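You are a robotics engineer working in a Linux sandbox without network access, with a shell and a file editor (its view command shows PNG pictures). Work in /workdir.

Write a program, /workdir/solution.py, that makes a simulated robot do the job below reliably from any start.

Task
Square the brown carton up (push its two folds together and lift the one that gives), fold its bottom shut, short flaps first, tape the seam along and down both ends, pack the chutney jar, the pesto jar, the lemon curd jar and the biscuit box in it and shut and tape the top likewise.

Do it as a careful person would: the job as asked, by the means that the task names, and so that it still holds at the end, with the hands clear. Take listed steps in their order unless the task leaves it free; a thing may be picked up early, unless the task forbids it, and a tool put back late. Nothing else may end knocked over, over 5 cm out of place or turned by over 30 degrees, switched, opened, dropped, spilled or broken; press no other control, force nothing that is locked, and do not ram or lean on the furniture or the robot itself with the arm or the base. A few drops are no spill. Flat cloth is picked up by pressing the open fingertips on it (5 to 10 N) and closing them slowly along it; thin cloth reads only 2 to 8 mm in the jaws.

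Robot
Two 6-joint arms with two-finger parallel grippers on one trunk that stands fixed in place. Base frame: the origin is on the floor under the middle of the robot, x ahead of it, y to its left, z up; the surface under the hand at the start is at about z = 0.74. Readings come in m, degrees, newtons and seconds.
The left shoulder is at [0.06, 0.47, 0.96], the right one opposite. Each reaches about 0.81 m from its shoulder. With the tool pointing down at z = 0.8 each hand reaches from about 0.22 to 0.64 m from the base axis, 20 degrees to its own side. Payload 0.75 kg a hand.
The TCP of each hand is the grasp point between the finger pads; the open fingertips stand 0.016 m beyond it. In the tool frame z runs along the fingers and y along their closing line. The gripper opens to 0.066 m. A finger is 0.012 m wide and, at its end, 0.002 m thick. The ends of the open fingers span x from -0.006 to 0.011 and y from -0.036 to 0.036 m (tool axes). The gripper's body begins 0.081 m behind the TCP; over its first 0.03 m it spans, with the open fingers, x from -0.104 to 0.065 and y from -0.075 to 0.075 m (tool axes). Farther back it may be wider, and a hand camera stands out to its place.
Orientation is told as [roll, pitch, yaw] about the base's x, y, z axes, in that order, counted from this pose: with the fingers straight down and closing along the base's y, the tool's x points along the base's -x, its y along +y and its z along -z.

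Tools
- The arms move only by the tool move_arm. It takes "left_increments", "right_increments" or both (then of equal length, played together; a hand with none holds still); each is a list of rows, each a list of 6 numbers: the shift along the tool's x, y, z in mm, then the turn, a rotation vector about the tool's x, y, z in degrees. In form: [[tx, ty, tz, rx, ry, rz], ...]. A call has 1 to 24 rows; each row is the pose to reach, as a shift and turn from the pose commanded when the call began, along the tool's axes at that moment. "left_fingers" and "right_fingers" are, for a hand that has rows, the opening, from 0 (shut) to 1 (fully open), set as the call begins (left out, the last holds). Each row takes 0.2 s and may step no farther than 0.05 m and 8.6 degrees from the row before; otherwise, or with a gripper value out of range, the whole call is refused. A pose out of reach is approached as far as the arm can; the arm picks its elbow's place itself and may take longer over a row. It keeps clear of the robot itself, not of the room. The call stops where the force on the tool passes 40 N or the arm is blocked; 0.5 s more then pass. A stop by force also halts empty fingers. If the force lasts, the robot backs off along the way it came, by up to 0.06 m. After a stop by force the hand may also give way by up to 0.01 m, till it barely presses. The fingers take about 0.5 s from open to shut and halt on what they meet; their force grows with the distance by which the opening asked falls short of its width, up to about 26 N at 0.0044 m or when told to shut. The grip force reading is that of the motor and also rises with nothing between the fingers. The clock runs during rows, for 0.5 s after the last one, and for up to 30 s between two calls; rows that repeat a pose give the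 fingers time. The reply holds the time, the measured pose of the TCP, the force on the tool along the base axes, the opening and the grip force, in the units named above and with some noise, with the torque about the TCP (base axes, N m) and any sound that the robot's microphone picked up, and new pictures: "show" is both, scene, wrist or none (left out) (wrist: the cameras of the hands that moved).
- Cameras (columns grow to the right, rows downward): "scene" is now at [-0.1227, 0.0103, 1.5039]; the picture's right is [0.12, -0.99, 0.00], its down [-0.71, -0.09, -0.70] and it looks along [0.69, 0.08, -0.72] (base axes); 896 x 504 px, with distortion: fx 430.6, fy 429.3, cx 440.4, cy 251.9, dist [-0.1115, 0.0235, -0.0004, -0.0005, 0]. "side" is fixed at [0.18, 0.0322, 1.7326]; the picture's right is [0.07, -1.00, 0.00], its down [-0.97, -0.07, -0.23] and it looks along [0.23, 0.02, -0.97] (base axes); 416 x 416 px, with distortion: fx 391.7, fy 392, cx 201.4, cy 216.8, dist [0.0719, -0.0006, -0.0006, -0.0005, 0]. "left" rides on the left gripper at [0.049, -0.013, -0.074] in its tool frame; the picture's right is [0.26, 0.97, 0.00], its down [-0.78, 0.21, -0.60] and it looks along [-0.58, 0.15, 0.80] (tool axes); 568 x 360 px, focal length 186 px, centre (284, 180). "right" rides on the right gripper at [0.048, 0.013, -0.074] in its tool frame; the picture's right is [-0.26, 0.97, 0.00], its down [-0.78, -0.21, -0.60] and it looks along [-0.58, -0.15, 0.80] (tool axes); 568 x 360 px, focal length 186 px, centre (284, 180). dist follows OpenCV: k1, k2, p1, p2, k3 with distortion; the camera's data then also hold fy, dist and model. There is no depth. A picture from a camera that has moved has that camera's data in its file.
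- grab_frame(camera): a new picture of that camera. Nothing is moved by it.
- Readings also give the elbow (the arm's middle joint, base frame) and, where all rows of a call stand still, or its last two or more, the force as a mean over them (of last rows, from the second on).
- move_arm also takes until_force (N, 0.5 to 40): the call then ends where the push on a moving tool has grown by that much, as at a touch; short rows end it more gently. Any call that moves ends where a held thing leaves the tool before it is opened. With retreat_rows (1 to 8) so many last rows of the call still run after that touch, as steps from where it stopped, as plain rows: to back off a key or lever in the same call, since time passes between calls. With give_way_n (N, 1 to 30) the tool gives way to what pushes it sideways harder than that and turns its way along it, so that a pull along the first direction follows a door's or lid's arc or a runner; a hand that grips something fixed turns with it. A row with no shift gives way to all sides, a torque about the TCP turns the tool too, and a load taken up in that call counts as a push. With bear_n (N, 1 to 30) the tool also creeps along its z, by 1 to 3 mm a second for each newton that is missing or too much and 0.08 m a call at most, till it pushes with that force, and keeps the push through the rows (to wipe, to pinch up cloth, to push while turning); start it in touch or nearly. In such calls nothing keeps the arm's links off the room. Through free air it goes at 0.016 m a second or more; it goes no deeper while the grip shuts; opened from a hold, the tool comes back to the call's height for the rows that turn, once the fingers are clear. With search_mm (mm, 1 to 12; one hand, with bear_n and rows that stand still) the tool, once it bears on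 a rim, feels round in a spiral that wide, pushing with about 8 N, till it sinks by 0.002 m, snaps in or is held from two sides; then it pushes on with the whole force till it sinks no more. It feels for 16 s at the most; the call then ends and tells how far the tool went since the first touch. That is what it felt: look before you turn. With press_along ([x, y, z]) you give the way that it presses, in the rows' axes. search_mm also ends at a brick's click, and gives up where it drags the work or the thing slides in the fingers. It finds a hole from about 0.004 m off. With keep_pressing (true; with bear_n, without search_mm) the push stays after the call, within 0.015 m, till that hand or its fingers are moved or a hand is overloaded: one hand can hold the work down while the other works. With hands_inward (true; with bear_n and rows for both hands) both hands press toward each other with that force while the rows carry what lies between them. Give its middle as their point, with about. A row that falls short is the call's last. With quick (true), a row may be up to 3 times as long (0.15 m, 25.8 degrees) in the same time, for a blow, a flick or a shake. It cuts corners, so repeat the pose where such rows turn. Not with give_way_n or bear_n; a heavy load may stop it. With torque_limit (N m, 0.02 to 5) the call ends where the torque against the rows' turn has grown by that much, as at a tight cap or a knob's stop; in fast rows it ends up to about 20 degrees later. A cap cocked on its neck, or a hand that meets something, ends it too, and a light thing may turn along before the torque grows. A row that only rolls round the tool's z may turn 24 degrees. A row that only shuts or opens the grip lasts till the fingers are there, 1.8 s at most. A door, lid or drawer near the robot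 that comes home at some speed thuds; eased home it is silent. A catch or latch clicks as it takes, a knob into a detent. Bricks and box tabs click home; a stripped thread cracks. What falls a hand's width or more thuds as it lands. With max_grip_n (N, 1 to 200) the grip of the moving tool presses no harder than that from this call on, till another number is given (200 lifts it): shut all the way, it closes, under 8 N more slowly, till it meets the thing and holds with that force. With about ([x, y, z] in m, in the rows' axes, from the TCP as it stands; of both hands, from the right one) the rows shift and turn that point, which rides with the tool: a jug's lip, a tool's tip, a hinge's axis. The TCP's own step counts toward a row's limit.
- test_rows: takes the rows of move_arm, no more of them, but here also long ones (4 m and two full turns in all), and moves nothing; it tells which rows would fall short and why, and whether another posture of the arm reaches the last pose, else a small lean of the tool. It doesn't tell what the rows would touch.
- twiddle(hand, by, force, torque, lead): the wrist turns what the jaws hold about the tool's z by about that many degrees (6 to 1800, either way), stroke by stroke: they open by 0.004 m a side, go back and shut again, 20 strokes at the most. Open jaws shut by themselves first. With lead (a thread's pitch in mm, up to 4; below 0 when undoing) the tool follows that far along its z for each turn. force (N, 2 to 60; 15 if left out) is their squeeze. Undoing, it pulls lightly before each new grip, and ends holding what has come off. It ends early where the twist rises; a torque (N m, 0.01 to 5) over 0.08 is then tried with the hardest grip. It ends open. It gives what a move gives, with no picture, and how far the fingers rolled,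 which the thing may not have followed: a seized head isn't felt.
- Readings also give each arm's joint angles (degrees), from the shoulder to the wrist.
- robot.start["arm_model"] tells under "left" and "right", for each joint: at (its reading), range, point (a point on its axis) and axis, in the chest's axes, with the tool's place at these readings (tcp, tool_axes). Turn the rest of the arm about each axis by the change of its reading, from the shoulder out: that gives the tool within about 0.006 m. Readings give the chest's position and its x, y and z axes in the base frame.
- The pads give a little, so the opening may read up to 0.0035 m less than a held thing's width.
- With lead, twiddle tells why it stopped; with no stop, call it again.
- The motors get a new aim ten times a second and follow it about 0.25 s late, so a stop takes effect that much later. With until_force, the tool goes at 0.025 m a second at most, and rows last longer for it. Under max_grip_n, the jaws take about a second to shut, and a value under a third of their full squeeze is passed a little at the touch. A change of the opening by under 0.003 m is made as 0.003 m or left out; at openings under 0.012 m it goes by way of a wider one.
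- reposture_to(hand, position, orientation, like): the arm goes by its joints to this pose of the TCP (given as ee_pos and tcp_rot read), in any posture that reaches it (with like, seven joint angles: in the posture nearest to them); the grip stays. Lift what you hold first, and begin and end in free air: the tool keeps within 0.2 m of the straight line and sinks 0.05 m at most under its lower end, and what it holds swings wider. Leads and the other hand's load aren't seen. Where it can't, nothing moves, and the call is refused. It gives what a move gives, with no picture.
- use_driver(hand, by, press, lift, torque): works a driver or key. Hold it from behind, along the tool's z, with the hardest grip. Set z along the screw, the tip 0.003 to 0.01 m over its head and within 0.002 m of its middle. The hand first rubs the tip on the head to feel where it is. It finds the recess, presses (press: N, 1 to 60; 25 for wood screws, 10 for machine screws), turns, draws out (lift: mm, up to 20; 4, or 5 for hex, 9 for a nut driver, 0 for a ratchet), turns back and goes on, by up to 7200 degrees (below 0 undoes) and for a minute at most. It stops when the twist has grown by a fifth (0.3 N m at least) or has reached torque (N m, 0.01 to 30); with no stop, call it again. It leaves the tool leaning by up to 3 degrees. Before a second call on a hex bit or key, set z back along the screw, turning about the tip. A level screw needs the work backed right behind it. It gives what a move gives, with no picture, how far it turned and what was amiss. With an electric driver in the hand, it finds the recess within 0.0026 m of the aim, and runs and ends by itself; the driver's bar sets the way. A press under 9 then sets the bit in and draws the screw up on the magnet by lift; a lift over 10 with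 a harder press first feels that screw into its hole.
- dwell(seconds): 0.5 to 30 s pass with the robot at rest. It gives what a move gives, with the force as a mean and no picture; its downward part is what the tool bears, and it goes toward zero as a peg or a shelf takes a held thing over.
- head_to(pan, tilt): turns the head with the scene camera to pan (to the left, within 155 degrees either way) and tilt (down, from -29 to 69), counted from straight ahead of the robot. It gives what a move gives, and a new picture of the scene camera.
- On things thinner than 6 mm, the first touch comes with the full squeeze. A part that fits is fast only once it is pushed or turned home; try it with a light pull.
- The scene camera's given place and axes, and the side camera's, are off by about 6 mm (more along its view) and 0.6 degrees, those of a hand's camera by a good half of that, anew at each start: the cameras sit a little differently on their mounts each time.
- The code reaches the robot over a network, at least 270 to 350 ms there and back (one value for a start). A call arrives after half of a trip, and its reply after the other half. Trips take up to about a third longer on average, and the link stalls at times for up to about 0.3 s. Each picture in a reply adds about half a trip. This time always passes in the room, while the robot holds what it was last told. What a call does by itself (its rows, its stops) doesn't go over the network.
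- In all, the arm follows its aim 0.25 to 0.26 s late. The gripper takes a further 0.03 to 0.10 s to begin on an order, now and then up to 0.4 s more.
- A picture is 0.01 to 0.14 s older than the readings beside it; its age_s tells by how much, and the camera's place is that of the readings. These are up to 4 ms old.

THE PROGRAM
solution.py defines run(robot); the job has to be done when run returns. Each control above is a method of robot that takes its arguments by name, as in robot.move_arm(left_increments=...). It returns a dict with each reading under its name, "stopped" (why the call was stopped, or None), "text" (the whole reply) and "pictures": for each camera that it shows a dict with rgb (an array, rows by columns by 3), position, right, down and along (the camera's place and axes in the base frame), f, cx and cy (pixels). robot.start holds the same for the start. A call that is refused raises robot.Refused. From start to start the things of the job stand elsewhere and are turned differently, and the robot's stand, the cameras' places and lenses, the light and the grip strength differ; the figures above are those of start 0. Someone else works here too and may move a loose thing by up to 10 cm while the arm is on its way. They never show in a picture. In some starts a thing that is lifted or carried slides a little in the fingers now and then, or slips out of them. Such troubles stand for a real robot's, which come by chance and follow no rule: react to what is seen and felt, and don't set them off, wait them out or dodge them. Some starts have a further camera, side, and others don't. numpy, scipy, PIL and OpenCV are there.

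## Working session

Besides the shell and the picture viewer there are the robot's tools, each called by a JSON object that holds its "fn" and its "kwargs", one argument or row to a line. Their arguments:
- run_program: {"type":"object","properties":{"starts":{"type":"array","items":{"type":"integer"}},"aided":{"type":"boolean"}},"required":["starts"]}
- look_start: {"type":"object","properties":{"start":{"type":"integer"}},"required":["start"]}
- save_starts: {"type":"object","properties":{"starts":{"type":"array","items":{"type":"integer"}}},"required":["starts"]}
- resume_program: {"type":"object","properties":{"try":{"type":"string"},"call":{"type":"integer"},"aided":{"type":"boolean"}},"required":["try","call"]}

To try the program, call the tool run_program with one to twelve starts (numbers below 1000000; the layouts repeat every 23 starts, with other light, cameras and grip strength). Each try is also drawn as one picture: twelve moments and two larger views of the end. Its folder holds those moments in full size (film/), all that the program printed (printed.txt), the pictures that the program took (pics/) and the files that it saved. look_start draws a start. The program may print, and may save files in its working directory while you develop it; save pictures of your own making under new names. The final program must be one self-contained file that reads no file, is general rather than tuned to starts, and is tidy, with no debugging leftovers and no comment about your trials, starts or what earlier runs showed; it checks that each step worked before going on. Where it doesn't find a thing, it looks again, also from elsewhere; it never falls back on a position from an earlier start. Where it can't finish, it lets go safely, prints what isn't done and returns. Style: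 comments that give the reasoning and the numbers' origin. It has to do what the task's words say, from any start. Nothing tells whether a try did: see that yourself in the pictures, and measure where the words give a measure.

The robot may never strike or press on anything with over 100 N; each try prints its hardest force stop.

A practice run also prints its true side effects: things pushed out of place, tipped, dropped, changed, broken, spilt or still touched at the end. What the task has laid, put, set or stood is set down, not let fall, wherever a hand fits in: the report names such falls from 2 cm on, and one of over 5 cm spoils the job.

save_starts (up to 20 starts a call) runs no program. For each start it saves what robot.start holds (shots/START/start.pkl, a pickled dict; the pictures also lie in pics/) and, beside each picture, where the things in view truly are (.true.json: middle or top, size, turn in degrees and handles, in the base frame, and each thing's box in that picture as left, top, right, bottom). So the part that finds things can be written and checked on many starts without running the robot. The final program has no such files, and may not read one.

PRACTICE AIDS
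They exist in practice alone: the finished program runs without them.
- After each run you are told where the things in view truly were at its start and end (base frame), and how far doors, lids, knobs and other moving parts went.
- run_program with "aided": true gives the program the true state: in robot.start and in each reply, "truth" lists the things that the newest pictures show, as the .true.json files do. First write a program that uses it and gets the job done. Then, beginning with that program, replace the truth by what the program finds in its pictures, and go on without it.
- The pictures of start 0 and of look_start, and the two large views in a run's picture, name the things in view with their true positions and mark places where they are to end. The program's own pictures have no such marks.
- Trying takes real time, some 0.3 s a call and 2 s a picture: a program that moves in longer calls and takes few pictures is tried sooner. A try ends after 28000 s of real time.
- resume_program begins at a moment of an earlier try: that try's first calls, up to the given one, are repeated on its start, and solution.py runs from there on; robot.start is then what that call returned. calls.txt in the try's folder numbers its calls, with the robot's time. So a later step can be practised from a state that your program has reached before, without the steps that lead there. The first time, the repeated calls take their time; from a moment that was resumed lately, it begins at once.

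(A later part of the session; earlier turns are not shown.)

```bash
cd /workdir && cat src/f_tape.py
```

```text
# ----------------------------------------------------------------------------
# Taping.  Lifted by the front of its handle, the gun swings nose down between the pads till the handle's tail
# rests against the gripper, after 46 to 54 degrees.  That is its seat.
# ----------------------------------------------------------------------------
SEAT = 49.0


def seated(seat):
    """The held gun in the tool's frame: its axes (nose, left, the roller's axle) and the middle of its roller."""
    axes = turn(Y, -seat) @ np.diag([1.0, -1.0, -1.0])
    return axes, axes @ vec(0.202, -0.033, 0.011)


def holds_gun(arm):
    return 0.018 < arm.gap < 0.04  # the handle reads 22 mm, and more when it is askew


def gun_grasp(arm, gun, lift=0.0):
    """The hand on the lying gun's handle, or on the way up from it, on which the roller stays put.

    The hand leans a little to keep the wrist bent, and turns off the handle's line where the wrist's range ends.
    """
    front, nose = gun
    point = flat(front) - nose * 0.03
    for skew in sorted(range(-14, 15), key=abs):
        way = turn(Z, skew) @ nose
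        axes = tool_axes(leaning(way, 8)[:, 2], way)
        low, high = (arm.postures(arm.within_reach((point + Z * (TABLE + z), axes)))[0] for z in (0.026, 0.25))
        if min(room(low - arm.offsets), room(high - arm.offsets)) > 3.5 and low[5] * high[5] > 0:
            return point + nose * np.interp(lift, (0.03, 0.12), (0, 0.04)) + Z * (TABLE + 0.026 + lift), axes
    raise Failed("the right hand cannot reach the tape gun")


def take_gun(job):
    body = job.body
    left, right = body.arms
    seam, push = left.goal, left.push
    for _ in range(4):
        body.travel({right: ASIDE}, fingers={right: 1})
        job.seek_gun()
        body.travel({right: (gun_grasp(right, job.gun)[0] + Z * 0.17, gun_grasp(right, job.gun)[1])})
        found = find_gun(job.eyes.look("right"), job.gun[0], 0.2)
        if found is None or np.linalg.norm(flat(found[0] - job.gun[0])) > 0.025:
            continue
        job.gun = found
        point, axes = gun_grasp(right, found)
        body.travel({right: (point + Z * 0.05, axes)})
        body.place({right: (point, axes)}, step=0.012)
        body.grip({right: 0}, max_grip_n=11)  # in a hard grip it would not swing
        if holds_gun(right):
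            job.gun_home = job.gun_home or found
            right.load = 2.0, seated(SEAT)[1] / 2
            try:
                body.move({right: [gun_grasp(right, found, lift) for lift in (0.06, 0.12, 0.22)]}, step=0.012, rest=3)
            except Stopped:  # the gun has slipped out, and the stop has taken the left hand's push off the seam
                body.reposture(left, left.posture((seam[0] + Z * 0.012, seam[1])))
                body.move({left: seam}, push={left: push}, step=0.004)
            body.grip({right: 0}, max_grip_n=200)
            if holds_gun(right):
                right.nose = seated(SEAT)[1]
                return
        right.load = 0.0, Z
        body.grip({right: 1}, max_grip_n=200)
        body.move({right: (flat(right.goal[0]) + Z * 0.95, right.goal[1])})
    raise Failed("the right hand does not get hold of the tape gun")


def swing_gun(body, pose):
    """The held gun stands out by 0.2 m: it makes its turns with the arm raised, well over the carton."""
    q = body.right.posture(pose)
    body.travel({body.right: vec(q[0], -9, 85, *q[3:])})
    body.travel({body.right: q}, rest=2)


def return_gun(job):
    body, right = job.body, job.body.right
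    swing_gun(body, gun_grasp(right, job.gun_home, 0.22))
    right.nose, right.load = Z * TIP, (0.0, Z)
    body.move({right: [gun_grasp(right, job.gun_home, lift) for lift in (0.12, 0.06, 0.002)]}, step=0.01)
    body.grip({right: 1})
    job.gun, job.gun_home = job.gun_home, None
    body.move({right: right.shifted(Z * 0.15)})
    body.travel({right: PARKED})


def roller_at(carton, seat, along, height, slope, roll=0.0):
    """The hand's pose that has the roller's middle `along` the seam and `height` over the shut flaps.

    The handle stands `slope` degrees up from the way of travel; `roll` turns the gun about the seam.
    """
    a, s = carton.along, carton.side
    gun, roller = seated(seat)
    nose = -turn(s, -slope) @ a
    axes = turn(a, roll) @ np.column_stack([nose, np.cross(s, nose), s]) @ gun.T
    return carton.lid + a * along + Z * height - axes @ roller, axes


def find_seat(job, seat):
    """See where the held gun's tape is, from a guess of the seat: a degree of swing moves it by 3 mm.

    The tape is a band 48 mm wide, with a log ratio of red to blue of 0.9 and more where card has 0.7.  Seen
    aslant, it seems 4 to 8 mm farther right than it is.  That is left in, as the gun can only swing to the right.
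    """
    point, axes = job.body.right.pose
    gun, roller = seated(seat)
    nose, left, axle = (axes @ gun).T
    colours = job.eyes.look().strip(point + axes @ roller - left * 0.01 - nose * 0.012, -nose, axle, 0.025)
    tint = np.clip(np.median(colours[..., 0] - colours[..., 2], 0), 0.3, 0.9)
    band = np.correlate(tint, np.repeat((-1 / 16, 0, 1 / 45, 0, -1 / 16), (8, 4, 45, 4, 8)), "valid")
    if band.max() < 0.35 or band.argmax() in (0, len(band) - 1):
        return None
    return seat - (band.argmax() - len(band) // 2) / 3.2


def lay_tape(job):
    """Lay the tape up the far wall, along the seam and down the near wall, and cut it there.

    The roller (12 mm radius) touches a wall 115 mm from the middle.  The gun lays tape only while its handle
    is within 110 degrees of the way of travel and the roller presses with some 5 N; it is heard to rip off
    the roll.
    """
    body = job.body
    left, right = body.arms
    carton = squared(job.locate(HELD, guess=job.carton.but(upper=90)))
    a, s = carton.along, carton.side
    point, axes = roller_at(carton, SEAT, -0.145, 0.02, 112, -14)
    swing_gun(body, (point + s * 0.13, axes))
    seat = find_seat(job, SEAT)
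    if seat is None:
        raise Failed("the tape gun does not sit in the hand as it should")
    right.nose = seated(seat)[1]

    def roll(*stages, push=None, step=0.005):
        body.move({right: [roller_at(carton, seat, *stage) for stage in stages]}, step=step, swing=3,
                  push=None if push is None else {right: push})

    def level():
        return (right.pose[0] + right.pose[1] @ right.nose - carton.lid)[2]

    # On the far wall a steady push pries the jaws open, so the tape is dabbed on, with the handle as flat as
    # the arm allows: with the wrist more than 0.52 m out, a weak shoulder no longer lifts the gun.  The harder
    # the dab, the farther the roller sinks.
    for slope in range(136, 110, -2):
        pose = roller_at(carton, seat, -0.13, -0.02, slope, -14)
        if right.span(pose) < 0.57 and np.linalg.norm(flat(backed(pose, HAND)[0] - right.shoulder)) < 0.52:
            break
    roll((-0.14, -0.038, slope, -14), step=0.02)
    body.place({right: roller_at(carton, seat, -0.13, -0.038, slope, -14)})
    for height in (-0.038, -0.021, -0.002):
        for force, sink in ((6, 0), (8, 0.004), (9, 0.009)):
            roll((-0.128, height + sink, slope, -14), push=0 * Z, step=0.01)
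            body.heard.clear()
            roll((-0.112, height + sink, slope, -14), push=a * force, step=0.03)
            if body.heard:
                break
    roll((-0.125, 0.002, slope, -14), push=0 * Z)
    roll((-0.118, 0.025, slope - 12, -14), (-0.085, 0.024, 84))  # pressed down sooner, it catches on the edge
    seat = find_seat(job, seat) or seat  # hard dabs swing the gun
    body.place({right: roller_at(carton, seat, -0.085, 0.024, 84)})
    # Pressed down too hard, the hand gives sideways and the gun swings: so the height is found by touch.
    body.feel({right: -Z}, 0.027, lag=0.0015, step=0.003)
    for _ in range(4):
        low = level() - 0.004
        roll((-0.085, low, 84), push=-Z * 4)
        if level() > low + 0.002:
            break
    else:
        raise Failed("the roller does not meet the carton")
    body.heard.clear()
    roll((-0.005, low, 100))
    if "rip" not in body.heard:
        raise Failed("the tape does not take")

    # Half taped, the flaps stay shut: the left hand leaves the seam and holds the carton by its left edge.
    body.move({left: [left.shifted(Z * 0.03 + a * 0.01), left.shifted(Z * 0.05 + a * 0.05 - s * 0.08),
                      left.shifted(Z * 0.05 + a * 0.05 - s * 0.16)]}, push={left: 0 * Z}, step=0.015)
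    point, axes = tips_at(on_flap(carton, LEFT, 90, 0.021, 0.002) - a * 0.035, leaning(turn(Z, 16) @ s, 48))
    body.travel({left: (point + Z * 0.04 - s * 0.05, axes)})
    body.place({left: (point + Z * 0.02, axes)})
    body.move({left: (point, axes)}, push={left: -Z * 8}, step=0.006)

    carton = carton.but(centre=carton.centre - s * 0.007 * (job.passes % 2))  # after a miss, allow for more swing
    job.passes += 1
    roll((0.03, low, 85), (0.06, 0.008, 65), (0.095, 0.008, 47))
    roll((0.13, 0.010, 33), push=-Z)
    # The pressed roller hangs a centimetre and more below its goal.  On the low, upright carton the gripper is
    # rolled up to clear the robot's platform down to a depth of 36 mm; on the high one down, to spare the shoulder.
    deepest, lean = (0.036, 8) if carton.lower.min() > 45 else (0.04, -8)
    roll((0.135, 0.0, 16, lean), push=0 * Z)
    for depth in np.arange(0.002, 0.04, 0.005):
        roll((0.111, -depth, 16, lean), push=-a * 5)
        if level() < 0.003 - deepest or right.lag[2] < -0.001:
            break
    roll((0.113, -depth - 0.008, 21, lean))
    roll((0.115, -depth - 0.008, 55))  # the blade meets the tape at about 48 degrees
    roll((0.145, -depth, 52), (0.145, 0.06, 60), push=0 * Z, step=0.01)
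    body.move({right: right.shifted(s * 0.2 + Z * 0.05)})
    body.move({left: [left.shifted(Z * 0.03), left.shifted(Z * 0.1 - s * 0.08)]}, push={left: 0 * Z}, step=0.012)
    body.travel({left: PARKED})


def taped(view, start, along, across, length):
    """Whether tape lies on every 20 mm of a line: 8 to 18 mm from it, the colour is not that of 30 to 42 mm."""
    colours = view.strip(start, along, across, length)
    cells = colours.reshape(-1, 20, *colours.shape[1:])[:, 6:14].mean(1)
    aside = abs(np.arange(cells.shape[1]) - cells.shape[1] // 2)
    change = cells[:, (aside >= 8) & (aside <= 18)].mean(1) - cells[:, (aside >= 30) & (aside <= 42)].mean(1)
    return np.linalg.norm(change, axis=1).min() > 0.07


def check_tape(job):
    """Whether tape runs along the whole seam and 40 mm down either end.  The far one takes the hand's camera."""
    body, right = job.body, job.body.right
    carton = squared(job.locate(TAPED, guess=job.carton.but(upper=90)))
    a, s = carton.along, carton.side
    near, far = (carton.lid + a * (LENGTH / 2 + BOARD) * sign for sign in (1, -1))
    scene = job.eyes.look()
    back = unit(s * 0.5 - a)
    body.travel({right: tips_at(far + back * 0.11 + Z * 0.05, leaning(-back, -15))}, fingers={right: 1})
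    hand = job.eyes.look("right")
    body.travel({right: PARKED})
    return taped(scene, far + a * BOARD, a, s, LENGTH) and taped(scene, near, -Z, s, 0.04) and taped(hand, far, -Z, s, 0.04)


def seal(job):
    """Fold the upper end shut and tape it, or do what is left of that after a mishap."""
    carton = job.locate(STANDING)
    if carton.lower.min() < 45:
        if carton.upper[RIGHT] < 25 and (abs(carton.corner - 90) > 15 or astray(carton, bottom_up(job)) > 0.035):
            square_up(job)
    elif carton.upper.max() < 10:
        draw_to(job, standing(job.free_place(0.34, -0.12, TAPING, 0.065, 0.03), TAPING, shut=True))
    if not (is_shut(job.carton) and check_tape(job)):
        for step in (fold_flaps, take_gun, lay_tape, return_gun):
            step(job)
        if not check_tape(job):
            raise Failed("the tape does not cover the seam and both ends")
    job.passes = 0
    if job.gun_home:  # it has slipped out on its way back
        take_gun(job)
        return_gun(job)
```

```bash
cd /workdir && cat src/a_core.py
```

```text
import contextlib
import functools
import itertools
import re
import warnings

import cv2
import numpy as np
from scipy import ndimage, optimize
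from scipy.spatial.transform import Rotation

warnings.filterwarnings("ignore", message="Gimbal lock")


class Failed(Exception):
    """A step did not work."""


class Stopped(Failed):
    """The robot ended a move early: by force, blocked, or because a held thing left the hand."""


# ----------------------------------------------------------------------------
# Geometry.  A pose is a pair (position, rotation matrix) in the base frame.
# ----------------------------------------------------------------------------
X, Y, Z = np.eye(3)
FINGERS_DOWN = np.diag([-1.0, 1.0, -1.0])


def vec(*parts):
    return np.array(parts, float)


def unit(v):
    return np.asarray(v, float) / np.linalg.norm(v)


def flat(v):
    return np.asarray(v, float) * (1, 1, 0)


def heading(degrees):
    return vec(np.cos(np.radians(degrees)), np.sin(np.radians(degrees)), 0)


def bearing(v):
    return float(np.degrees(np.arctan2(v[1], v[0])))


def wrap(degrees, period=360):
    return (degrees + period / 2) % period - period / 2


def spin(degrees):
    return cv2.Rodrigues(np.radians(vec(*degrees)))[0]


def turn(axis, degrees):
    return spin(unit(axis) * degrees)


def rotvec(matrix):
    return np.degrees(Rotation.from_matrix(matrix).as_rotvec())


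def tool_axes(along, back):
    """Tool frame whose fingers point `along` and whose x (the camera's side) is nearest to `back`."""
    z = unit(along)
    x = unit(back - (back @ z) * z)
    return np.column_stack([x, np.cross(z, x), z])


def leaning(toward, tilt):
    """Fingers `tilt` degrees up from straight down toward a level direction, camera below."""
    s, c = np.sin(np.radians(tilt)), np.cos(np.radians(tilt))
    return tool_axes(toward * s - Z * c, -toward * c - Z * s)


TIP = 0.016  # the fingertips stand this far beyond the TCP


def tips_at(point, axes):
    return point - axes[:, 2] * TIP, axes


# ----------------------------------------------------------------------------
# The arms.  Link lengths and joint ranges are those of robot.start["arm_model"].
# ----------------------------------------------------------------------------
UPPER_ARM = vec(0.05955, 0, 0.3)
FOREARM, HAND = 0.3, 0.1998
REACH = 0.596  # from shoulder to wrist, 1 cm short of the straight arm
RANGES = np.array([[-175, 175], [-104, 70], [2, 178], [-175, 175], [-105, 126], [-175, 175]], float)
STIFFNESS = vec(84, 265, 240, 64, 120, 20)  # N m / rad, from the force readings while pressing


class Arm:
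    """Kinematics of one arm, and the command that brings its soft joints to a wanted pose."""

    def __init__(self, name):
        self.name = name
        self.sign = 1 if name == "right" else -1
        self.shoulder = vec(0.06, -0.47 * self.sign, 0.96)
        self.nose = Z * TIP  # the point that pushes, in the tool's frame
        self.load = 0.0, self.nose  # weight (N) and middle of what the hand holds
        self.offsets = np.zeros(6)  # true joint angles minus read ones, see calibrate()

    def read(self, reply):
        name = self.name
        axes = Rotation.from_euler("xyz", reply[name + "_tcp_rot"], degrees=True).as_matrix()
        self.told = vec(*reply[name + "_ee_pos"]), axes @ FINGERS_DOWN
        self.told_joints = np.delete(vec(*reply[name + "_joint angles"]), 2)
        self.pose = self.corrected(self.told, self.told_joints, self.offsets)
        self.joints = self.told_joints + self.offsets
        self.force = vec(*reply[name + "_wrist_force"])
        self.gap = reply[name + "_finger_gap"]

    def corrected(self, pose, q, offsets):
        """Where a thing on the hand truly is that is told to be at `pose` with the joints reading q."""
        told, true = self.chain(q)[2], self.chain(q + offsets)[2]
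        change = true[1] @ told[1].T
        return true[0] + change @ (pose[0] - told[0]), change @ pose[1]

    def take_stock(self):
        """Begin anew from where the arm is."""
        self.goal, self.goal_joints = self.pose, self.joints
        self.lean = np.zeros(6)
        self.trim = np.zeros(6)
        self.push = np.zeros(3)

    def lose_command(self):
        """The command is about the pose that is read; `lost` stays set till it is known for sure."""
        self.take_stock()
        self.sent, self.lost = self.told, True

    def chain(self, q):
        """Elbow, wrist and tool pose at these joint angles."""
        axes = turn(Z, self.sign * q[0]) @ turn(Y, q[1])
        elbow = self.shoulder + axes @ UPPER_ARM
        axes = axes @ turn(Y, q[2] - 90)
        wrist = elbow + axes[:, 0] * FOREARM
        axes = axes @ turn(X, self.sign * q[3]) @ turn(Y, q[4]) @ turn(X, self.sign * q[5])
        return elbow, wrist, (wrist + axes[:, 0] * HAND, axes[:, ::-1] * (-1, 1, 1))

    def postures(self, pose):
        """The two elbow-up solutions (wrist plain, wrist flipped), or none when out of reach."""
        position, axes = pose
        wrist = position - axes[:, 2] * HAND - self.shoulder
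        upper, span, out = np.linalg.norm(UPPER_ARM), np.linalg.norm(wrist), np.hypot(*wrist[:2])
        cosine = (upper ** 2 + span ** 2 - FOREARM ** 2) / (2 * upper * span)
        if abs(cosine) > 1:
            return []
        rise = np.arctan2(wrist[2], out) + np.arccos(cosine)
        slope = np.degrees(np.arctan2(wrist[2] - upper * np.sin(rise), out - upper * np.cos(rise)))
        shoulder = 90 - np.degrees(rise + np.arctan2(UPPER_ARM[0], UPPER_ARM[2]))
        forearm = turn(Z, bearing(wrist)) @ turn(Y, -slope)
        a, b, c = Rotation.from_matrix(forearm.T @ (axes * (-1, 1, 1))[:, ::-1]).as_euler("XYX", degrees=True)
        arm = self.sign * bearing(wrist), shoulder, 90 - slope - shoulder
        return [vec(*arm, self.sign * a, b, self.sign * c),
                vec(*arm, wrap(self.sign * a + 180), -b, wrap(self.sign * c + 180))]

    def posture(self, pose):
        """The posture with the plain wrist, which all steps use."""
        found = self.postures(self.within_reach(pose))
        if not found or room(found[0] - self.offsets) < 0:
            raise Failed(f"the {self.name} arm cannot reach {np.round(pose[0], 3)}")
        return found[0]

    def span(self, pose):
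        return np.linalg.norm(pose[0] - pose[1][:, 2] * HAND - self.shoulder)

    def within_reach(self, pose):
        """The pose, its wrist swung about the fingertips toward the shoulder as far as the arm's length asks."""
        tips = pose[0] + pose[1][:, 2] * TIP
        for lean in range(50):
            leant = tips_at(tips, turn(np.cross(pose[1][:, 2], tips - self.shoulder), lean) @ pose[1])
            if self.span(leant) <= REACH:
                break
        return leant

    def nearest(self, pose, q):
        """The posture that a continuous motion from q takes; rolls may run past their ranges."""
        found = [q + wrap(p - q) for p in self.postures(pose)]
        return min(found, key=lambda p: np.abs(p - q).sum()) if found else None

    def bending(self, pose):
        """By how many degrees shoulder or elbow turn on the way from the goal to this pose."""
        q = self.nearest(pose, self.goal_joints)
        return 0 if q is None else abs(q - self.goal_joints)[:3].max()

    def aim(self, pose):
        """Make `pose` the goal and return the command for it: goal plus sag plus friction lag."""
        q = self.nearest(pose, self.goal_joints)
        if q is None or room(q - self.offsets) < 0:
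            raise Failed(f"the {self.name} arm cannot reach {np.round(pose[0], 3)}")
        self.lean = np.clip(self.lean + (q - self.goal_joints) / 0.2, -1, 1)
        self.trim = self.trim * np.exp(-np.linalg.norm(pose[0] - self.goal[0]) / 0.15)  # it only holds where it was measured
        self.goal, self.goal_joints = pose, q
        # Fitted to the joint readings in free air: gravity pulls shoulder and elbow down, and a moving
        # joint trails by its friction, which in the shoulder grows with the hand's lever (degrees).
        lever = np.linalg.norm(flat(pose[0] - pose[1][:, 2] * HAND * 0.6 - self.shoulder))
        sag = vec(0, 2.75 * lever - 0.25, 0.5, 0, 0, 0)
        friction = vec(0.15, 1.8 * lever - 0.05, 0.53, 0.2, 0.22, 0.22)
        give = self.give(q, self.push, self.nose) + self.give(q, Z * self.load[0], self.load[1])
        command = q - self.offsets - sag + self.lean * friction + self.trim + give
        return self.chain(np.clip(command, *RANGES.T))[2]

    def give(self, q, force, point):
        """By how many degrees the joints must be sent past q for this point of the tool to exert this force."""
        if not force.any():
            return 0
        points = [pose[0] + pose[1] @ point for *_, pose in map(self.chain, [q, *(q + np.eye(6) * 0.1)])]
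        return np.degrees((points[1:] - points[0]) @ force / np.radians(0.1) / STIFFNESS)

    @property
    def lag(self):
        """How far the tool has stayed behind its goal: about 2 mm in free air, more against a thing."""
        return self.goal[0] - self.pose[0]

    @property
    def tips(self):
        return self.pose[0] + self.pose[1][:, 2] * TIP

    def shifted(self, by):
        return self.goal[0] + by, self.goal[1]


def room(q):
    """Degrees left to the nearest joint limit."""
    return float(np.minimum(q - RANGES[:, 0], RANGES[:, 1] - q).min())


def between(start, end, count):
    swing = Rotation.from_matrix(start[1].T @ end[1]).as_rotvec()
    return [(start[0] + (end[0] - start[0]) * t, start[1] @ Rotation.from_rotvec(swing * t).as_matrix())
            for t in np.arange(1, count + 1) / count]


def increment(base, pose):
    return [*map(float, base[1].T @ (pose[0] - base[0]) * 1000), *map(float, rotvec(base[1].T @ pose[1]))]


class Body:
    """Both arms, moved by poses in the base frame."""

    def __init__(self, robot):
        self.robot = robot
        self.left, self.right = self.arms = Arm("left"), Arm("right")
        self.heard = []
        for arm in self.arms:
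            arm.read(robot.start)
            arm.lose_command()

    def call(self, name, **arguments):
        reply = getattr(self.robot, name)(**arguments)
        if "left_ee_pos" in reply:
            for arm in self.arms:
                arm.read(reply)
        for line in reply["text"].splitlines():
            if line.startswith("heard"):
                self.heard += re.findall("rip|snap|thud", line)
        return reply

    def reposture(self, arm, q):
        """Go to these joint angles by the robot's own planner, which also makes the command known."""
        arm.goal_joints, arm.lean, arm.trim = q, np.zeros(6), np.zeros(6)
        position, axes = arm.aim(arm.chain(q)[2])
        self.call("reposture_to", hand=arm.name, position=position.tolist(), like=np.insert(q, 2, 0).tolist(),
                  orientation=Rotation.from_matrix(axes @ FINGERS_DOWN).as_euler("xyz", degrees=True).tolist())
        arm.sent, arm.lost = (position, axes), False

    def move(self, paths, step=0.03, swing=6.0, fingers=None, push=None, rest=0, **options):
        """Play {arm: pose or list of poses} together.

        step (m) and swing (degrees) limit a row of 0.2 s, as do 4 N and 6 degrees in shoulder or elbow (faster,
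        their friction reads as 40 N); rest adds rows that stand still; push is {arm: force} that the fingertips
        are to exert from the first of the poses on.
        """
        fingers, push = fingers or {}, push or {}
        paths = {arm: [arm.within_reach(pose) for pose in ([path] if isinstance(path, tuple) else path)]
                 for arm, path in paths.items()}
        for arm in (*fingers, *push):
            paths.setdefault(arm, [arm.goal])
        rows = {arm: [] for arm in paths}
        for i in range(max(map(len, paths.values()))):
            ends = {arm: path[min(i, len(path) - 1)] for arm, path in paths.items()}
            gains = {arm: push.get(arm, arm.push) - arm.push for arm in paths}
            count = int(np.ceil(max(max(np.linalg.norm(end[0] - arm.goal[0]) / step, np.linalg.norm(gains[arm]) / 4,
                                        np.linalg.norm(rotvec(arm.goal[1].T @ end[1])) / swing, arm.bending(end) / 6, 1)
                                    for arm, end in ends.items()) - 1e-6))
            for arm, end in ends.items():
                for pose in between(arm.goal, end, count):
                    arm.push = arm.push + gains[arm] / count
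                    rows[arm].append(arm.aim(pose))
        self.send({arm: poses + poses[-1:] * rest for arm, poses in rows.items()}, fingers, **options)

    def send(self, commands, fingers=None, **options):
        """Send {arm: commanded poses}, with rows added where a step is over the robot's limit."""
        rows = {arm: [arm.sent] for arm in commands}
        for poses in zip(*commands.values()):
            steps = [increment(rows[arm][-1], pose) for arm, pose in zip(rows, poses)]
            count = 1 + int(max(max(np.linalg.norm(step[:3]) / 49, np.linalg.norm(step[3:]) / 8.4) for step in steps))
            for arm, pose in zip(rows, poses):
                rows[arm] += between(rows[arm][-1], pose, count)
        for first in range(1, len(next(iter(rows.values()))), 24):
            arguments = dict(options)
            for arm, poses in rows.items():
                arguments[arm.name + "_increments"] = [increment(arm.sent, pose) for pose in poses[first:first + 24]]
                if fingers and arm in fingers and first == 1:
                    arguments[arm.name + "_fingers"] = float(fingers[arm])
            reply = self.call("move_arm", **arguments)
            for arm, poses in rows.items():
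                arm.sent = poses[first:first + 24][-1]
            stopped = reply["stopped"] or ("out of reach" if "out of reach" in reply["text"] else None)
            if stopped:
                row = re.search(r"row (\d+) \((\w+) hand", stopped)
                for arm in self.arms:
                    arm.lose_command()
                    if row and row[2] != arm.name and arm in rows:  # the other moving hand keeps that row's command
                        arm.sent = rows[arm][:first + int(row[1])][-1]
                raise Stopped(stopped.split(";")[0].split(" (the readings")[0])

    def settle(self, *arms):
        """In free air: take out what the readings show to be left of the error."""
        rows = {}
        for arm in arms:
            error = arm.goal_joints - arm.nearest(arm.pose, arm.goal_joints)
            error[3:] *= abs(arm.goal_joints[4]) > 12  # a straight wrist's rolls are ill-defined
            lean = np.clip(arm.lean + error / 0.2, -1, 1)
            arm.lean, arm.trim = lean, np.clip(arm.trim + 0.8 * error, -2.5, 2.5)
            rows[arm] = [arm.aim(arm.goal)]
        self.send(rows)

    def place(self, paths, **options):
        """Move through free air and settle."""
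        self.move(paths, **options)
        self.settle(*paths)

    def grip(self, fingers, **options):
        for arm in fingers:
            arm.lean = np.zeros(6)  # the moving fingers shake the joints loose, which would then run on by up to 7 mm
        self.move({arm: arm.goal for arm in fingers})
        self.move({}, fingers=fingers, rest=3, **options)  # only rows without any shift wait for the fingers

    def travel(self, targets, **options):
        """Go by the joints to {arm: joint angles or pose}; the caller sees to it that the way is free."""
        targets = {arm: arm.posture(aim) if isinstance(aim, tuple) else aim for arm, aim in targets.items()}
        count = max(np.max(np.abs(q - arm.goal_joints) / (3.5, 3, 4, 5, 4, 6)) for arm, q in targets.items())
        shares = np.linspace(0, 1, int(count) + 2)[1:]
        self.move({arm: [arm.chain(arm.goal_joints + (q - arm.goal_joints) * t)[2] for t in shares]
                   for arm, q in targets.items()}, step=0.045, swing=7.5, **options)
        for arm in targets:
            if arm.lost:
                self.reposture(arm, arm.goal_joints)

    def feel(self, ways, reach, lag=0.004, step=0.004):
        """Advance {arm: direction} in steps till each arm trails by `lag`, so touches something.

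        The pose readings are steady, while the force readings carry up to 15 N of friction; only the upward
        one, with about 5 N, is of use too.  Returns the arms that touched within `reach`.
        """
        ways, touched = dict(ways), []
        for _ in range(int(np.ceil(reach / step))):
            self.move({arm: arm.shifted(way * step) for arm, way in ways.items()})
            for arm in [arm for arm, way in ways.items() if arm.lag @ way > lag or -arm.force[2] * way[2] > 12]:
                touched.append(arm)
                del ways[arm]
            if not ways:
                break
        return touched
```

```bash
cd /workdir && cat src/c_room.py src/z_run.py; sed -n '/^def find_gun/,/^def find_table_edge/p' src/b_vision2.py; sed -n 1,60p src/b_vision2.py
```

```text
# ----------------------------------------------------------------------------
# What must not be touched, and the state of the job.
# ----------------------------------------------------------------------------
PARKED = vec(40, -9, 96, 0, 93, 5)  # either arm's joints with the hand high on its own side
ASIDE = vec(0, -9, 96, 0, 93, 0)  # the same, out of the scene camera's way


def block(x, y, z):
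    return np.array(list(itertools.product(*(np.linspace(a, b, int((b - a) / 0.025) + 2) for a, b in (x, y, z)))))


# The gripper in the tool's frame: rail, depth camera, hand camera, wrist, and the open fingers' backs.
GRIPPER = np.vstack([block((-0.023, 0.023), (-0.075, 0.075), (-0.111, -0.081)),
                     block((-0.104, -0.04), (-0.022, 0.022), (-0.13, -0.085)),
                     block((0.037, 0.065), (-0.026, 0.026), (-0.088, -0.06)),
                     block((-0.035, 0.035), (-0.035, 0.035), (-0.24, -0.111))])
FINGERS = np.array([(x * width, y * back, z) for z, width, back in ((0.014, 0.006, 0.036), (-0.01, 0.011, 0.047),
                                                                    (-0.03, 0.015, 0.056), (-0.055, 0.02, 0.065))
                    for x in (-1, 1) for y in (-1, 1)])


def posts(points, radius, top):
    """Obstacles are upright cylinders: x, y, radius and height of the top."""
    return np.array([(*point[:2], radius, top) for point in points]).reshape(-1, 4)


NOTHING = posts([], 0, 0)


def gun_posts(front, nose):
    """The lying tape gun, from its handle's front end: handle, roll, and the arm that bears the roller."""
    left = np.cross(Z, nose)
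    return np.vstack([posts(np.linspace(front, front - nose * 0.125, 7), 0.015, TABLE + 0.045),
                      posts([front + nose * 0.058 + left * 0.03], 0.053, TABLE + 0.06),
                      posts(np.linspace(front, front + nose * 0.155 - left * 0.03, 7), 0.02, TABLE + 0.06)])


def midline(points, half, count):
    middle = points.mean(0)
    way = np.linalg.svd(points - middle)[2][0]
    return np.linspace(middle - way * half, middle + way * half, count)


def distance(points, obstacles):
    """From the nearest of the points to the nearest obstacle."""
    beside = np.linalg.norm(points[:, None, :2] - obstacles[:, :2], axis=2) - obstacles[:, 2]
    return np.maximum(beside, points[:, 2:] - obstacles[:, 3]).min(initial=1)


def leeway(arm, pose, obstacles, carton=None):
    """How far (m) the hand at this pose is from trouble; below 0 it is in it.

    A degree to a joint's limit or to a nearly straight wrist counts as 3 mm.  The robot's own platform ends
    at x = 0.2 and z = 0.82, and the robot refuses to bring a wrist within 0.12 m of its shoulder's axis.
    """
    found = arm.postures(pose)
    if not found or arm.span(pose) > REACH:
        return -1.0
    wrist = pose[0] - pose[1][:, 2] * HAND - arm.shoulder
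    points = pose[0] + np.vstack([GRIPPER, FINGERS]) @ pose[1].T
    margins = [room(found[0]) * 0.003, (found[0][4] - 15) * 0.003, np.hypot(*wrist[:2]) - 0.12,
               np.maximum(points[:, 0] - 0.2, points[:, 2] - 0.82).min(), distance(points, obstacles)]
    if carton:
        middles, axes, halves = carton.boards()
        margins.append((abs(np.einsum("bij,nbj->nbi", axes, points[:, None] - middles)) - halves).max(2).min())
    return min(margins)


# How far the carton's freedoms are in doubt when it is looked for, in each of its states.
FLAT = changes(0.02, 0.003, 0.3, 5)
LYING = changes(0.02, 0.001, 0.5, 6, corner=12, upper=2, lower=2)
HANGING = changes(0.012, 0.005, 3, 3, corner=12, upper=3, lower=2)
STANDING = changes(0.015, 0.001, 0.5, 6, corner=8, upper=12, lower=2)
HELD = changes(0.008, 0.001, 0.5, 4, corner=3, upper=10, lower=1)
TAPED = changes(0.015, 0.001, 0.5, 6, corner=1, upper=2, lower=2)
WIDE = 20, 14, 10, 7, 5, 4, 3  # how many pixels off an edge is sought, round by round, after a rough guess


class Job:
    """The robot, and what it has seen."""

    def __init__(self, robot):
        self.body = Body(robot)
        self.eyes = Eyes(self.body)
        self.carton = self.edge = self.tray = self.gun = None
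        self.gun_home = None  # where the tape gun lay, till it is put back
        self.aloft = ()  # the arms that hold the carton off the table
        self.carried = None  # the thing to pack that is in the left hand
        self.packed = []
        self.passes = 0  # with the tape gun, over the seam that is in work

    def views(self, arm, spot):
        """Pictures to seek a thing in: the scene camera's, then a hand's from above round `spot`."""
        yield self.eyes.look()
        for swing in (0, -25, 25):
            out = turn(Z, swing) @ unit(flat(spot - arm.shoulder))
            self.body.travel({arm: tips_at(flat(spot) - out * 0.14 + Z * 0.97, leaning(out, 5))}, fingers={arm: 1})
            yield self.eyes.look(arm.name)

    def seek(self, name, finder, arm, spot):
        for view in self.views(arm, spot):
            found = finder(view)
            if found is not None:
                return found
        raise Failed(f"the {name} is nowhere to be seen")

    def survey(self):
        """Look over the table with the arms aside."""
        self.body.travel(dict.fromkeys(self.body.arms, ASIDE))
        self.edge = find_table_edge(self.eyes.look())
        self.tray = self.seek("tray", find_tray, self.body.left, vec(0.5, 0.2, 0))
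        self.seek_gun()

    def seek_gun(self):
        right = self.body.right
        ahead = flat(right.shoulder) + X * 0.42
        self.gun = self.seek("tape gun", lambda view: find_gun(view, ahead, 0.35), right, ahead)

    def obstacles(self):
        """The tray, the row of things down its middle, and the tape gun."""
        return np.vstack([posts(self.tray, 0.002, TABLE + 0.013), gun_posts(*self.gun),
                          posts(midline(self.tray, 0.14, 12), 0.03, TRAY_FLOOR + JAR[1])])

    def locate(self, doubt, *hands, guess=None):
        """Find the carton near where it should be; failing that, farther off, and then with all cameras."""
        guess = guess or self.carton
        views = [self.eyes.look(camera) for camera in ("scene", *(arm.name for arm in hands))]
        carton, shares = self.eyes.fit(guess, doubt, views)
        for more in ((), [arm for arm in self.body.arms if arm.offsets.any() and arm not in hands]):
            if shares[0] < 0.75:
                views += [self.eyes.look(arm.name) for arm in more]
                other, others = self.eyes.fit(views[0].search(guess, 110, 50), doubt, views, WIDE)
                if others[0] > shares[0]:
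                    carton, shares = other, others
        if shares[0] < 0.5:
            raise Failed("the carton does not look as it should")
        self.carton = carton
        return carton

    def relocate(self, *options):
        """After a mishap: of several (guess, doubt) as to how the carton is now, take what fits the picture best."""
        view = self.eyes.look()
        carton, shares = max((self.eyes.fit(start, doubt, [view], WIDE) for guess, doubt in options
                              for start in (guess, view.search(guess, 110, 50))), key=lambda fit: fit[1][0])
        if shares[0] < 0.6:
            raise Failed("the carton does not look as it should")
        self.carton = carton
        return carton

    def free_place(self, x, y, along, overhang, gap):
        """The place for the standing carton nearest to (x, y) that has its middle `overhang` behind the
        table's edge and keeps `gap` from the tray.
        """
        place = vec(max(x, self.edge + overhang), y, TABLE)
        corners = np.array([along * i * 0.104 + np.cross(Z, along) * j * 0.079 for i, j in ((1, 1), (1, -1), (-1, -1), (-1, 1))])
        while distance(rim(place + corners), self.obstacles()) < gap and place[1] > -0.14:
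            place -= Y * 0.005
        return place


# The seam's direction.  For taping, the right hand has to reach round both ends with the gun; for packing,
# the left hand has to reach down into the far corners.
TAPING, PACKING = heading(148), heading(160)

# Postures that look at the flat carton and between them move every joint widely: of some hundred such
# postures, the seven that leave the least doubt in the fingertips' place (0.8 mm).
VIEWPOINTS = {
    "left": ((43, 35, 85, 78, 55, -55), (43, 48, 42, 31, 88, -96), (81, 37, 70, -63, 69, -135), (79, 29, 96, -74, 55, -92),
             (77, 41, 60, -40, 76, 23), (76, 45, 44, -21, 86, 88), (32, 53, 51, 73, 81, 111)),
    "right": ((6, 34, 70, 53, 98, 117), (72, 47, 47, -28, 105, 54), (79, 19, 110, -68, 81, 14), (84, 34, 86, -56, 89, -108),
              (79, 37, 75, -54, 102, -144), (21, 36, 55, 28, 92, -160), (18, 22, 100, 55, 65, -20))}


def calibrate(job):
    """Use the flat carton as a target to find the joints' offsets and how the three cameras are mounted.

    As read, the fingertips are up to 15 mm and 6 degrees off; afterwards they agree with the pictures to 1 or 2 mm.
    """
    body, eyes = job.body, job.eyes
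    for _ in range(3):
        job.locate(FLAT)
        views = [eyes.look()]
        for arm in body.arms:
            for q in VIEWPOINTS[arm.name]:
                body.travel({arm: vec(*q)}, fingers={arm: 1}, rest=2)
                views.append(eyes.look(arm.name))
            body.travel({arm: PARKED})
        views.append(eyes.look())
        before = dict(eyes.errors)
        carton, shares = eyes.fit(lying(job.carton.wall(LEFT)[0], job.carton.along), changes(0.02, 0.0005, 0.1, 3), views,
                                  (36, 30, 20, 12, 8, 5, 4, 3, 3), learn=True)
        if min(shares[0], shares[-1]) > 0.7 and np.median(shares) > 0.7:
            job.carton = carton
            for arm in body.arms:
                arm.offsets = eyes.errors[arm.name][6:]
                body.reposture(arm, ASIDE)
            return
        eyes.errors = before  # the carton was moved meanwhile
    raise Failed("the cameras do not agree about the carton")


# ----------------------------------------------------------------------------
# The job.
# ----------------------------------------------------------------------------
def let_go(job):
    """Set down whatever is held, and bring the hands clear."""
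    body = job.body
    left, right = body.arms
    for arm in body.arms:
        arm.take_stock()
        arm.lost = True  # an overloaded arm gives way without saying so
    if job.aloft:
        arms, job.aloft = job.aloft, ()
        body.feel(dict.fromkeys(arms, -Z), 0.12, lag=0.005)
    if job.carried:
        put_back(job)
    gun = job.gun_home and holds_gun(right)
    if gun:
        side = job.carton.side
        body.move({right: [right.shifted(Z * 0.05 + side * 0.05), right.shifted(Z * 0.09 + side * 0.18)]}, step=0.012)
    else:
        right.nose, right.load = Z * TIP, (0.0, Z)
    free = [left] if gun else body.arms
    body.move({}, fingers={arm: 0.5 if holds_card(arm) else min(arm.gap / 0.066, 1) for arm in free}, rest=3)
    low = [arm for arm in free if arm.tips[2] < 1.0]
    if low:
        body.move({arm: [backed(arm.goal, 0.03), (flat(backed(arm.goal, 0.05)[0]) + Z * 1.02, arm.goal[1])] for arm in low},
                  step=0.015)
    for arm in free:
        body.travel({arm: PARKED})
    if gun:
        return_gun(job)


def look_again(job, stage):
    """Find out what a mishap has made of the carton."""
    carton = job.carton
    if stage is square_up:
        upright = standing(carton.centre, unit(flat(carton.along)))
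        job.relocate(*((lying(*flat_frame(carton), corner), LYING) for corner in (2, 28)),
                     *((upright.but(corner=corner), STANDING) for corner in (30, 60, 85)))
    elif stage is turn_over:
        job.relocate((carton, TAPED))
    elif stage is not get_ready:
        # Seen edge on, a long flap hardly shows: only those angles are tried that it can have sprung back to.
        sprung = np.minimum(carton.upper[2:], carton.upper[2:] * 0.55)
        options = carton.upper, (50, 50, *sprung), (85, 85, *sprung), (*carton.upper[:2], -22, -22), -22
        job.relocate(*((carton.but(upper=upper), STANDING) for upper in options))


STAGES = ((get_ready, "finding the things"), (square_up, "squaring the carton up"),
          (seal, "shutting and taping the bottom"), (turn_over, "turning the carton upright"),
          (spread_flaps, "spreading the top flaps"), (pack, "packing"), (seal, "shutting and taping the top"))
TRIES = 6


def see_through(job, stage, name):
    """Do a stage, beginning it anew after a mishap.  Tells whether it is done."""
    mishaps = Failed, job.body.robot.Refused
    for attempt in range(TRIES):
        try:
            if attempt:
                look_again(job, stage)
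            stage(job)
            return True
        except mishaps as mishap:
            print(f"While {name}: {mishap}.")
        for _ in range(TRIES):
            with contextlib.suppress(*mishaps):
                let_go(job)
                break
    return False


def run(robot):
    job = Job(robot)
    for index, (stage, name) in enumerate(STAGES):
        if not see_through(job, stage, name):
            print("Not done: " + ", ".join(name for _, name in STAGES[index:]) + ".")
            return
    print("The carton is packed, shut and taped.")
def find_gun(view, around, half):
    """The front end of the tape gun's red handle (21 by 131 mm) and the way from there to its nose.

    The roll's red hub tells which end is the front.  From afar the handle's flank shows too, so it is
    sought at half its height; from close above, at its top.
    """
    plan = Plan(view, flat(around) + Z * (TABLE + (0.04 if view.arm else 0.029)), half)
    blobs = list(plan.blobs((plan.red - plan.green > 0.33) & (plan.green - plan.blue < 0.5 * (plan.red - plan.green)), 600))
    for (middle, way, length, width), (hub, *_) in itertools.permutations(blobs, 2):
        if 0.11 < length < 0.175 and width < 0.07 and 0.08 < abs((hub - middle) @ way) < 0.17:
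            way = way * np.sign((hub - middle) @ way)
            return middle + way * (length / 2 if view.arm else 0.066), way
    return None


def find_table_edge(view):


# ----------------------------------------------------------------------------
# The other things.  Each is sought in a plan: the picture as it would fall on the level of the thing's top.
# ----------------------------------------------------------------------------
TRAY_FLOOR = TABLE + 0.004
JAR = vec(0.052, 0.069)  # width between the jaws, height
BISCUITS = vec(0.045, 0.06)


class Plan:
    """A square of `half` metres around `centre` at 1 mm a pixel; rows run along x, columns along y."""

    def __init__(self, view, centre, half):
        self.half = round(half * 1000)
        self.centre = centre
        cells = np.indices((2 * self.half + 1,) * 2).reshape(2, -1).T
        pixels = view.project(self.point(cells)).reshape(2 * self.half + 1, -1, 2)
        self.log = np.log(np.nan_to_num(view.sample(view.rgb, pixels)) + 6)
        self.red, self.green, self.blue = np.moveaxis(self.log, 2, 0)

    def point(self, cells):
        return self.centre + (np.asarray(cells) - self.half) / 1000 @ np.eye(3)[:2]

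    def blobs(self, mask, least):
        """Middle, long direction, length and width of each patch of at least `least` square millimetres."""
        labels, count = ndimage.label(cv2.morphologyEx(mask.astype(np.uint8), cv2.MORPH_OPEN, np.ones((3, 3))))
        for label in 1 + np.flatnonzero(np.bincount(labels.ravel(), minlength=count + 1)[1:] >= least):
            points = self.point(np.argwhere(labels == label))
            way = np.linalg.eigh(np.cov(points.T))[1][:, 2]
            across = np.cross(Z, way)
            ends = np.percentile(points @ np.column_stack([way, across]), (0.5, 99.5), axis=0)
            yield way * ends[:, 0].mean() + across * ends[:, 1].mean() + Z * self.centre[2], way, *(ends[1] - ends[0])


def best_cell(score):
    return np.array(np.unravel_index(score.argmax(), score.shape))


def find_jars(view, around, half):
    """The middles of the lids: even discs of 24 mm radius, golden or glaring, with an edge all round."""
    plan = Plan(view, flat(around) + Z * (TRAY_FLOOR + JAR[1]), half)
    smooth = cv2.GaussianBlur(plan.log, (0, 0), 1)

    def step(way, inner, outer):
        ends = [cv2.warpAffine(smooth, np.column_stack([np.eye(2), way[:2] * radius]), smooth.shape[:2])
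                for radius in (inner, outer)]
        change = np.linalg.norm(ends[1] - ends[0], axis=2)
        return change / (change + 0.2)

    ways = [heading(angle) for angle in range(0, 360, 15)]
    edges = np.sort([step(way, 22, 26) for way in ways], axis=0)
    rough = np.mean([step(way, 14, 18) for way in ways[::2]], axis=0)
    tint, orange = plan.red - plan.blue, plan.red - plan.green
    gold = (tint > 0.2) & (orange > -0.12) & (orange < 0.33 * tint) | (plan.green > np.log(view.glare))
    score = (edges.mean(0) + edges[:8].mean(0) - rough) / 2 * cv2.blur(gold.astype(np.float32), (31, 31)) ** 2
    found = []
    while score.max() > (0.36 if half > 0.1 else 0.3):
        cell = best_cell(score)
        found.append(plan.point(cell))
```

```bash
cd /workdir && cat dev/x.py | head -150; ls runs | tail -15; cat dev/view.py; cat dev/pic.py
```

```text
WATCH=()
def marked(name):
    f=globals()[name]
    def g(job,*a):
        job.mark(name+"'"*sum(t.rstrip("'")==name for t in job.hist)); return f(job,*a)
    g.__name__=name; globals()[name]=g; return f,g
_m=dict(marked(n) for n in 'get_ready square_up lift_tube fold_flaps fold_short_flaps fold_left_flap take_gun lay_tape check_tape turn_over spread_flaps pack let_go'.split())
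STAGES=tuple((_m.get(s,s),n) for s,n in STAGES)
def print(*a):
    e=sys.exc_info()[1]
    log('**',JOB.body.n,*a,*(['%s:%d'%(f.name,f.lineno) for f in traceback.extract_tb(e.__traceback__)[1:] if f.name!='g'] if e else [])); builtins.print(*a)
def run(robot,resume=None):
    """resume=(run, mark, index of the stage, steps to finish that stage with)"""
    global JOB; JOB=job=Job(robot); first=0
    try:
        if resume:
            job.restore(*resume[:2]); first=resume[2]
            if len(resume)>3:
                try:
                    for s in resume[3]: s(job)
                    first+=1
                except Failed as e: print(e); let_go(job); look_again(job,STAGES[first][0])
        for stage,name in STAGES[first:LAST]:
            if not see_through(job,stage,name): print('NOT DONE',name); break
        else: print('ALL DONE')
    except Exception as e: print('CRASH',repr(e))
    job.mark('end'); job.peek('end')
    if QUIET: job.body.call('head_to',pan=150,tilt=-25)
LAST=None; QUIET=True
124_start134
125_start122
126_start122
127_start119
127_start122
127_start124
127_start135
127_start136
127_start138
127_start154
127_start156
127_start157
127_start31
127_start57
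127_start78
"""exec'd: getview(run, file) with that run's calibration"""
exec(open('/workdir/dev/dry.py').read())
import json
_v=open('/workdir/dev/vis.py').read(); exec(_v[_v.index('def loadpic'):_v.index('def true_carton')]); exec(_v[_v.index('def draw'):_v.index('def campose')])
MOUNT={'left':(A(.049,-.013,-.074),np.column_stack([(.26,.97,0),(-.78,.21,-.6),(-.58,.15,.8)])),'right':(A(.048,.013,-.074),np.column_stack([(-.26,.97,0),(-.78,-.21,-.6),(-.58,-.15,.8)]))}
def state(run,tag=None):
    h=pickle.load(open('/workdir/runs/%s/hist.pkl'%run,'rb')); return pickle.loads(h[tag or list(h)[-1]])
def picfile(run,n):
    d='/workdir/runs/'+run
    ns=[int(l.split()[0]) for l in open(d+'/calls.txt') if re.match(r'\s*\d+',l) and ('grab_frame' in l or 'head_to' in l)]
    fs=[f for f in sorted(glob.glob(d+'/pics/*.png'),key=lambda f:int(os.path.basename(f).split('_')[0])) if not os.path.basename(f).startswith('000')]
    return min(zip(ns[::-1],fs[::-1]),key=lambda p:abs(p[0]-n-.4))[1]
def getview(run,f,st=None):
    st=st or state(run)
    if isinstance(f,int): f=picfile(run,f)
    elif '/' not in f: f='/workdir/runs/%s/pics/%s.png'%(run,f)
    cam=f[:-4].split('_')[-1]; pic=loadpic(f); arm=None
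    if cam!='scene':
        arm=Arm(cam); m,M=MOUNT[cam]; R=Rotation.from_matrix(np.column_stack([pic['right'],pic['down'],pic['along']])@np.linalg.inv(M)).as_matrix()
        arm.told=A(*pic['position'])-R@m,R; q=arm.postures(arm.told); arm.told_joints=q[0] if q else arm.postures(arm.within_reach(arm.told))[0]
        arm.offsets=st['errors'][cam][6:]; arm.pose=arm.corrected(arm.told,arm.told_joints,arm.offsets)
    v=View(pic,cam,arm); v.pose=v.corrected(st['errors'][cam]); return v
"""pic.py RUN:call[:cam] ... -> v/m.png ; env CROP, SC, COLS. Picture of that call (log numbering)."""
import sys,glob,os,re,json
from PIL import Image,ImageDraw
crop=tuple(map(int,os.environ.get('CROP','280,130,620,400').split(','))); sc=float(os.environ.get('SC',1.5)); cols=int(os.environ.get('COLS',3))
ims=[]
for a in sys.argv[1:]:
    run,ns=a.split(':'); d='/workdir/runs/'+run
    calls=[l for l in open(d+'/calls.txt') if re.match(r'\s*\d+',l)]
    ns_=[int(l.split()[0]) for l in calls if 'grab_frame' in l or 'head_to' in l]
    fs=[f for f in sorted(glob.glob(d+'/pics/*.png'),key=lambda f:int(os.path.basename(f).split('_')[0])) if not os.path.basename(f).startswith('000')]
    pics=list(zip(ns_[::-1],fs[::-1]))
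    for n in map(int,ns.split(',')):
        t,f=min(pics,key=lambda p:abs(p[0]-n-.4))
        im=Image.open(f).convert('RGB'); k=sc
        if 'scene' in f: im=im.crop(crop)
        else: k=sc*(crop[2]-crop[0])/im.width
        im=im.resize((int(im.width*k),int(im.height*k)),Image.LANCZOS); ImageDraw.Draw(im).text((3,3),'%s #%d %s'%(run,n,os.path.basename(f)[:-4]),fill=(0,0,255)); ims.append(im)
w=max(i.width for i in ims);h=max(i.height for i in ims)
W=Image.new('RGB',(w*min(cols,len(ims)),h*((len(ims)+cols-1)//cols)))
for k,i in enumerate(ims): W.paste(i,(k%cols*w,k//cols*h))
W.save('/workdir/v/m.png'); print(W.size)
```

```bash
cd /workdir && W=200 N=2000 ./L 127_start154 '\*\*|==' | tail -40; W=200 N=2000 ./L 127_start157 '\*\*|==' | tail -40
```

```text
---- 127_start154
== get_ready call 0 t 0
== square_up call 88 t 165
== lift_tube call 153 t 263
== fold_flaps call 195 t 335
== fold_short_flaps call 218 t 373
== fold_left_flap call 247 t 414
== take_gun call 291 t 476
== lay_tape call 306 t 506
** 399 While shutting and taping the bottom: stopped in row 6 (right hand): the held thing left the tool. seal:1908 return_gun:1750 swing_gun:1745 travel:349 move:294 send:320
== let_go call 399 t 647
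== check_tape call 409 t 666
== take_gun' call 414 t 678
** 430 While shutting and taping the bottom: the right hand does not get hold of the tape gun. seal:1913 take_gun:2416 take_gun:1738
== let_go' call 430 t 719
== check_tape' call 438 t 730
== take_gun'' call 443 t 742
** 459 While shutting and taping the bottom: the right hand does not get hold of the tape gun. seal:1913 take_gun:2416 take_gun:1738
== let_go'' call 459 t 783
== check_tape'' call 467 t 795
== take_gun''' call 472 t 807
** 488 While shutting and taping the bottom: the right hand does not get hold of the tape gun. seal:1913 take_gun:2416 take_gun:1738
== let_go''' call 488 t 847
== check_tape''' call 496 t 859
== take_gun'''' call 501 t 871
** 517 While shutting and taping the bottom: the right hand does not get hold of the tape gun. seal:1913 take_gun:2416 take_gun:1738
== let_go'''' call 517 t 912
== check_tape'''' call 525 t 924
== take_gun''''' call 530 t 936
** 546 While shutting and taping the bottom: the right hand does not get hold of the tape gun. seal:1913 take_gun:2416 take_gun:1738
== let_go''''' call 546 t 976
** 552 NOT DONE shutting and taping the bottom
== end call 552 t 988
20:30
== get_ready call 0 t 0
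== square_up call 88 t 172
== lift_tube call 153 t 275
== fold_flaps call 194 t 350
== fold_short_flaps call 217 t 390
== fold_left_flap call 236 t 420
== take_gun call 280 t 486
== lay_tape call 295 t 516
== check_tape call 413 t 706
** 418 While shutting and taping the bottom: the tape does not cover the seam and both ends. seal:1910
== let_go call 418 t 716
== check_tape' call 425 t 722
== fold_flaps' call 430 t 734
== take_gun' call 437 t 744
== lay_tape' call 452 t 774
** 459 While shutting and taping the bottom: stopped in row 3 (right hand): the held thing left the tool. seal:1908 lay_tape:1820 roll:1807 move:294 send:320
== let_go' call 459 t 791
== check_tape'' call 467 t 804
== fold_flaps'' call 472 t 817
== take_gun'' call 479 t 827
** 481 While shutting and taping the bottom: the right hand cannot reach the tape gun. seal:1908 take_gun:2416 take_gun:1714 gun_grasp:1704
== let_go'' call 481 t 831
== check_tape''' call 489 t 844
== fold_flaps''' call 494 t 856
== take_gun''' call 501 t 867
** 503 While shutting and taping the bottom: the right hand cannot reach the tape gun. seal:1908 take_gun:2416 take_gun:1714 gun_grasp:1704
== let_go''' call 503 t 870
== check_tape'''' call 511 t 884
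== fold_flaps'''' call 516 t 896
== take_gun'''' call 523 t 906
** 525 While shutting and taping the bottom: the right hand cannot reach the tape gun. seal:1908 take_gun:2416 take_gun:1714 gun_grasp:1704
== let_go'''' call 525 t 910
== check_tape''''' call 533 t 923
== fold_flaps''''' call 538 t 936
== take_gun''''' call 545 t 946
** 547 While shutting and taping the bottom: the right hand cannot reach the tape gun. seal:1908 take_gun:2416 take_gun:1714 gun_grasp:1704
== let_go''''' call 547 t 950
** 553 NOT DONE shutting and taping the bottom
== end call 553 t 963
20:30
```

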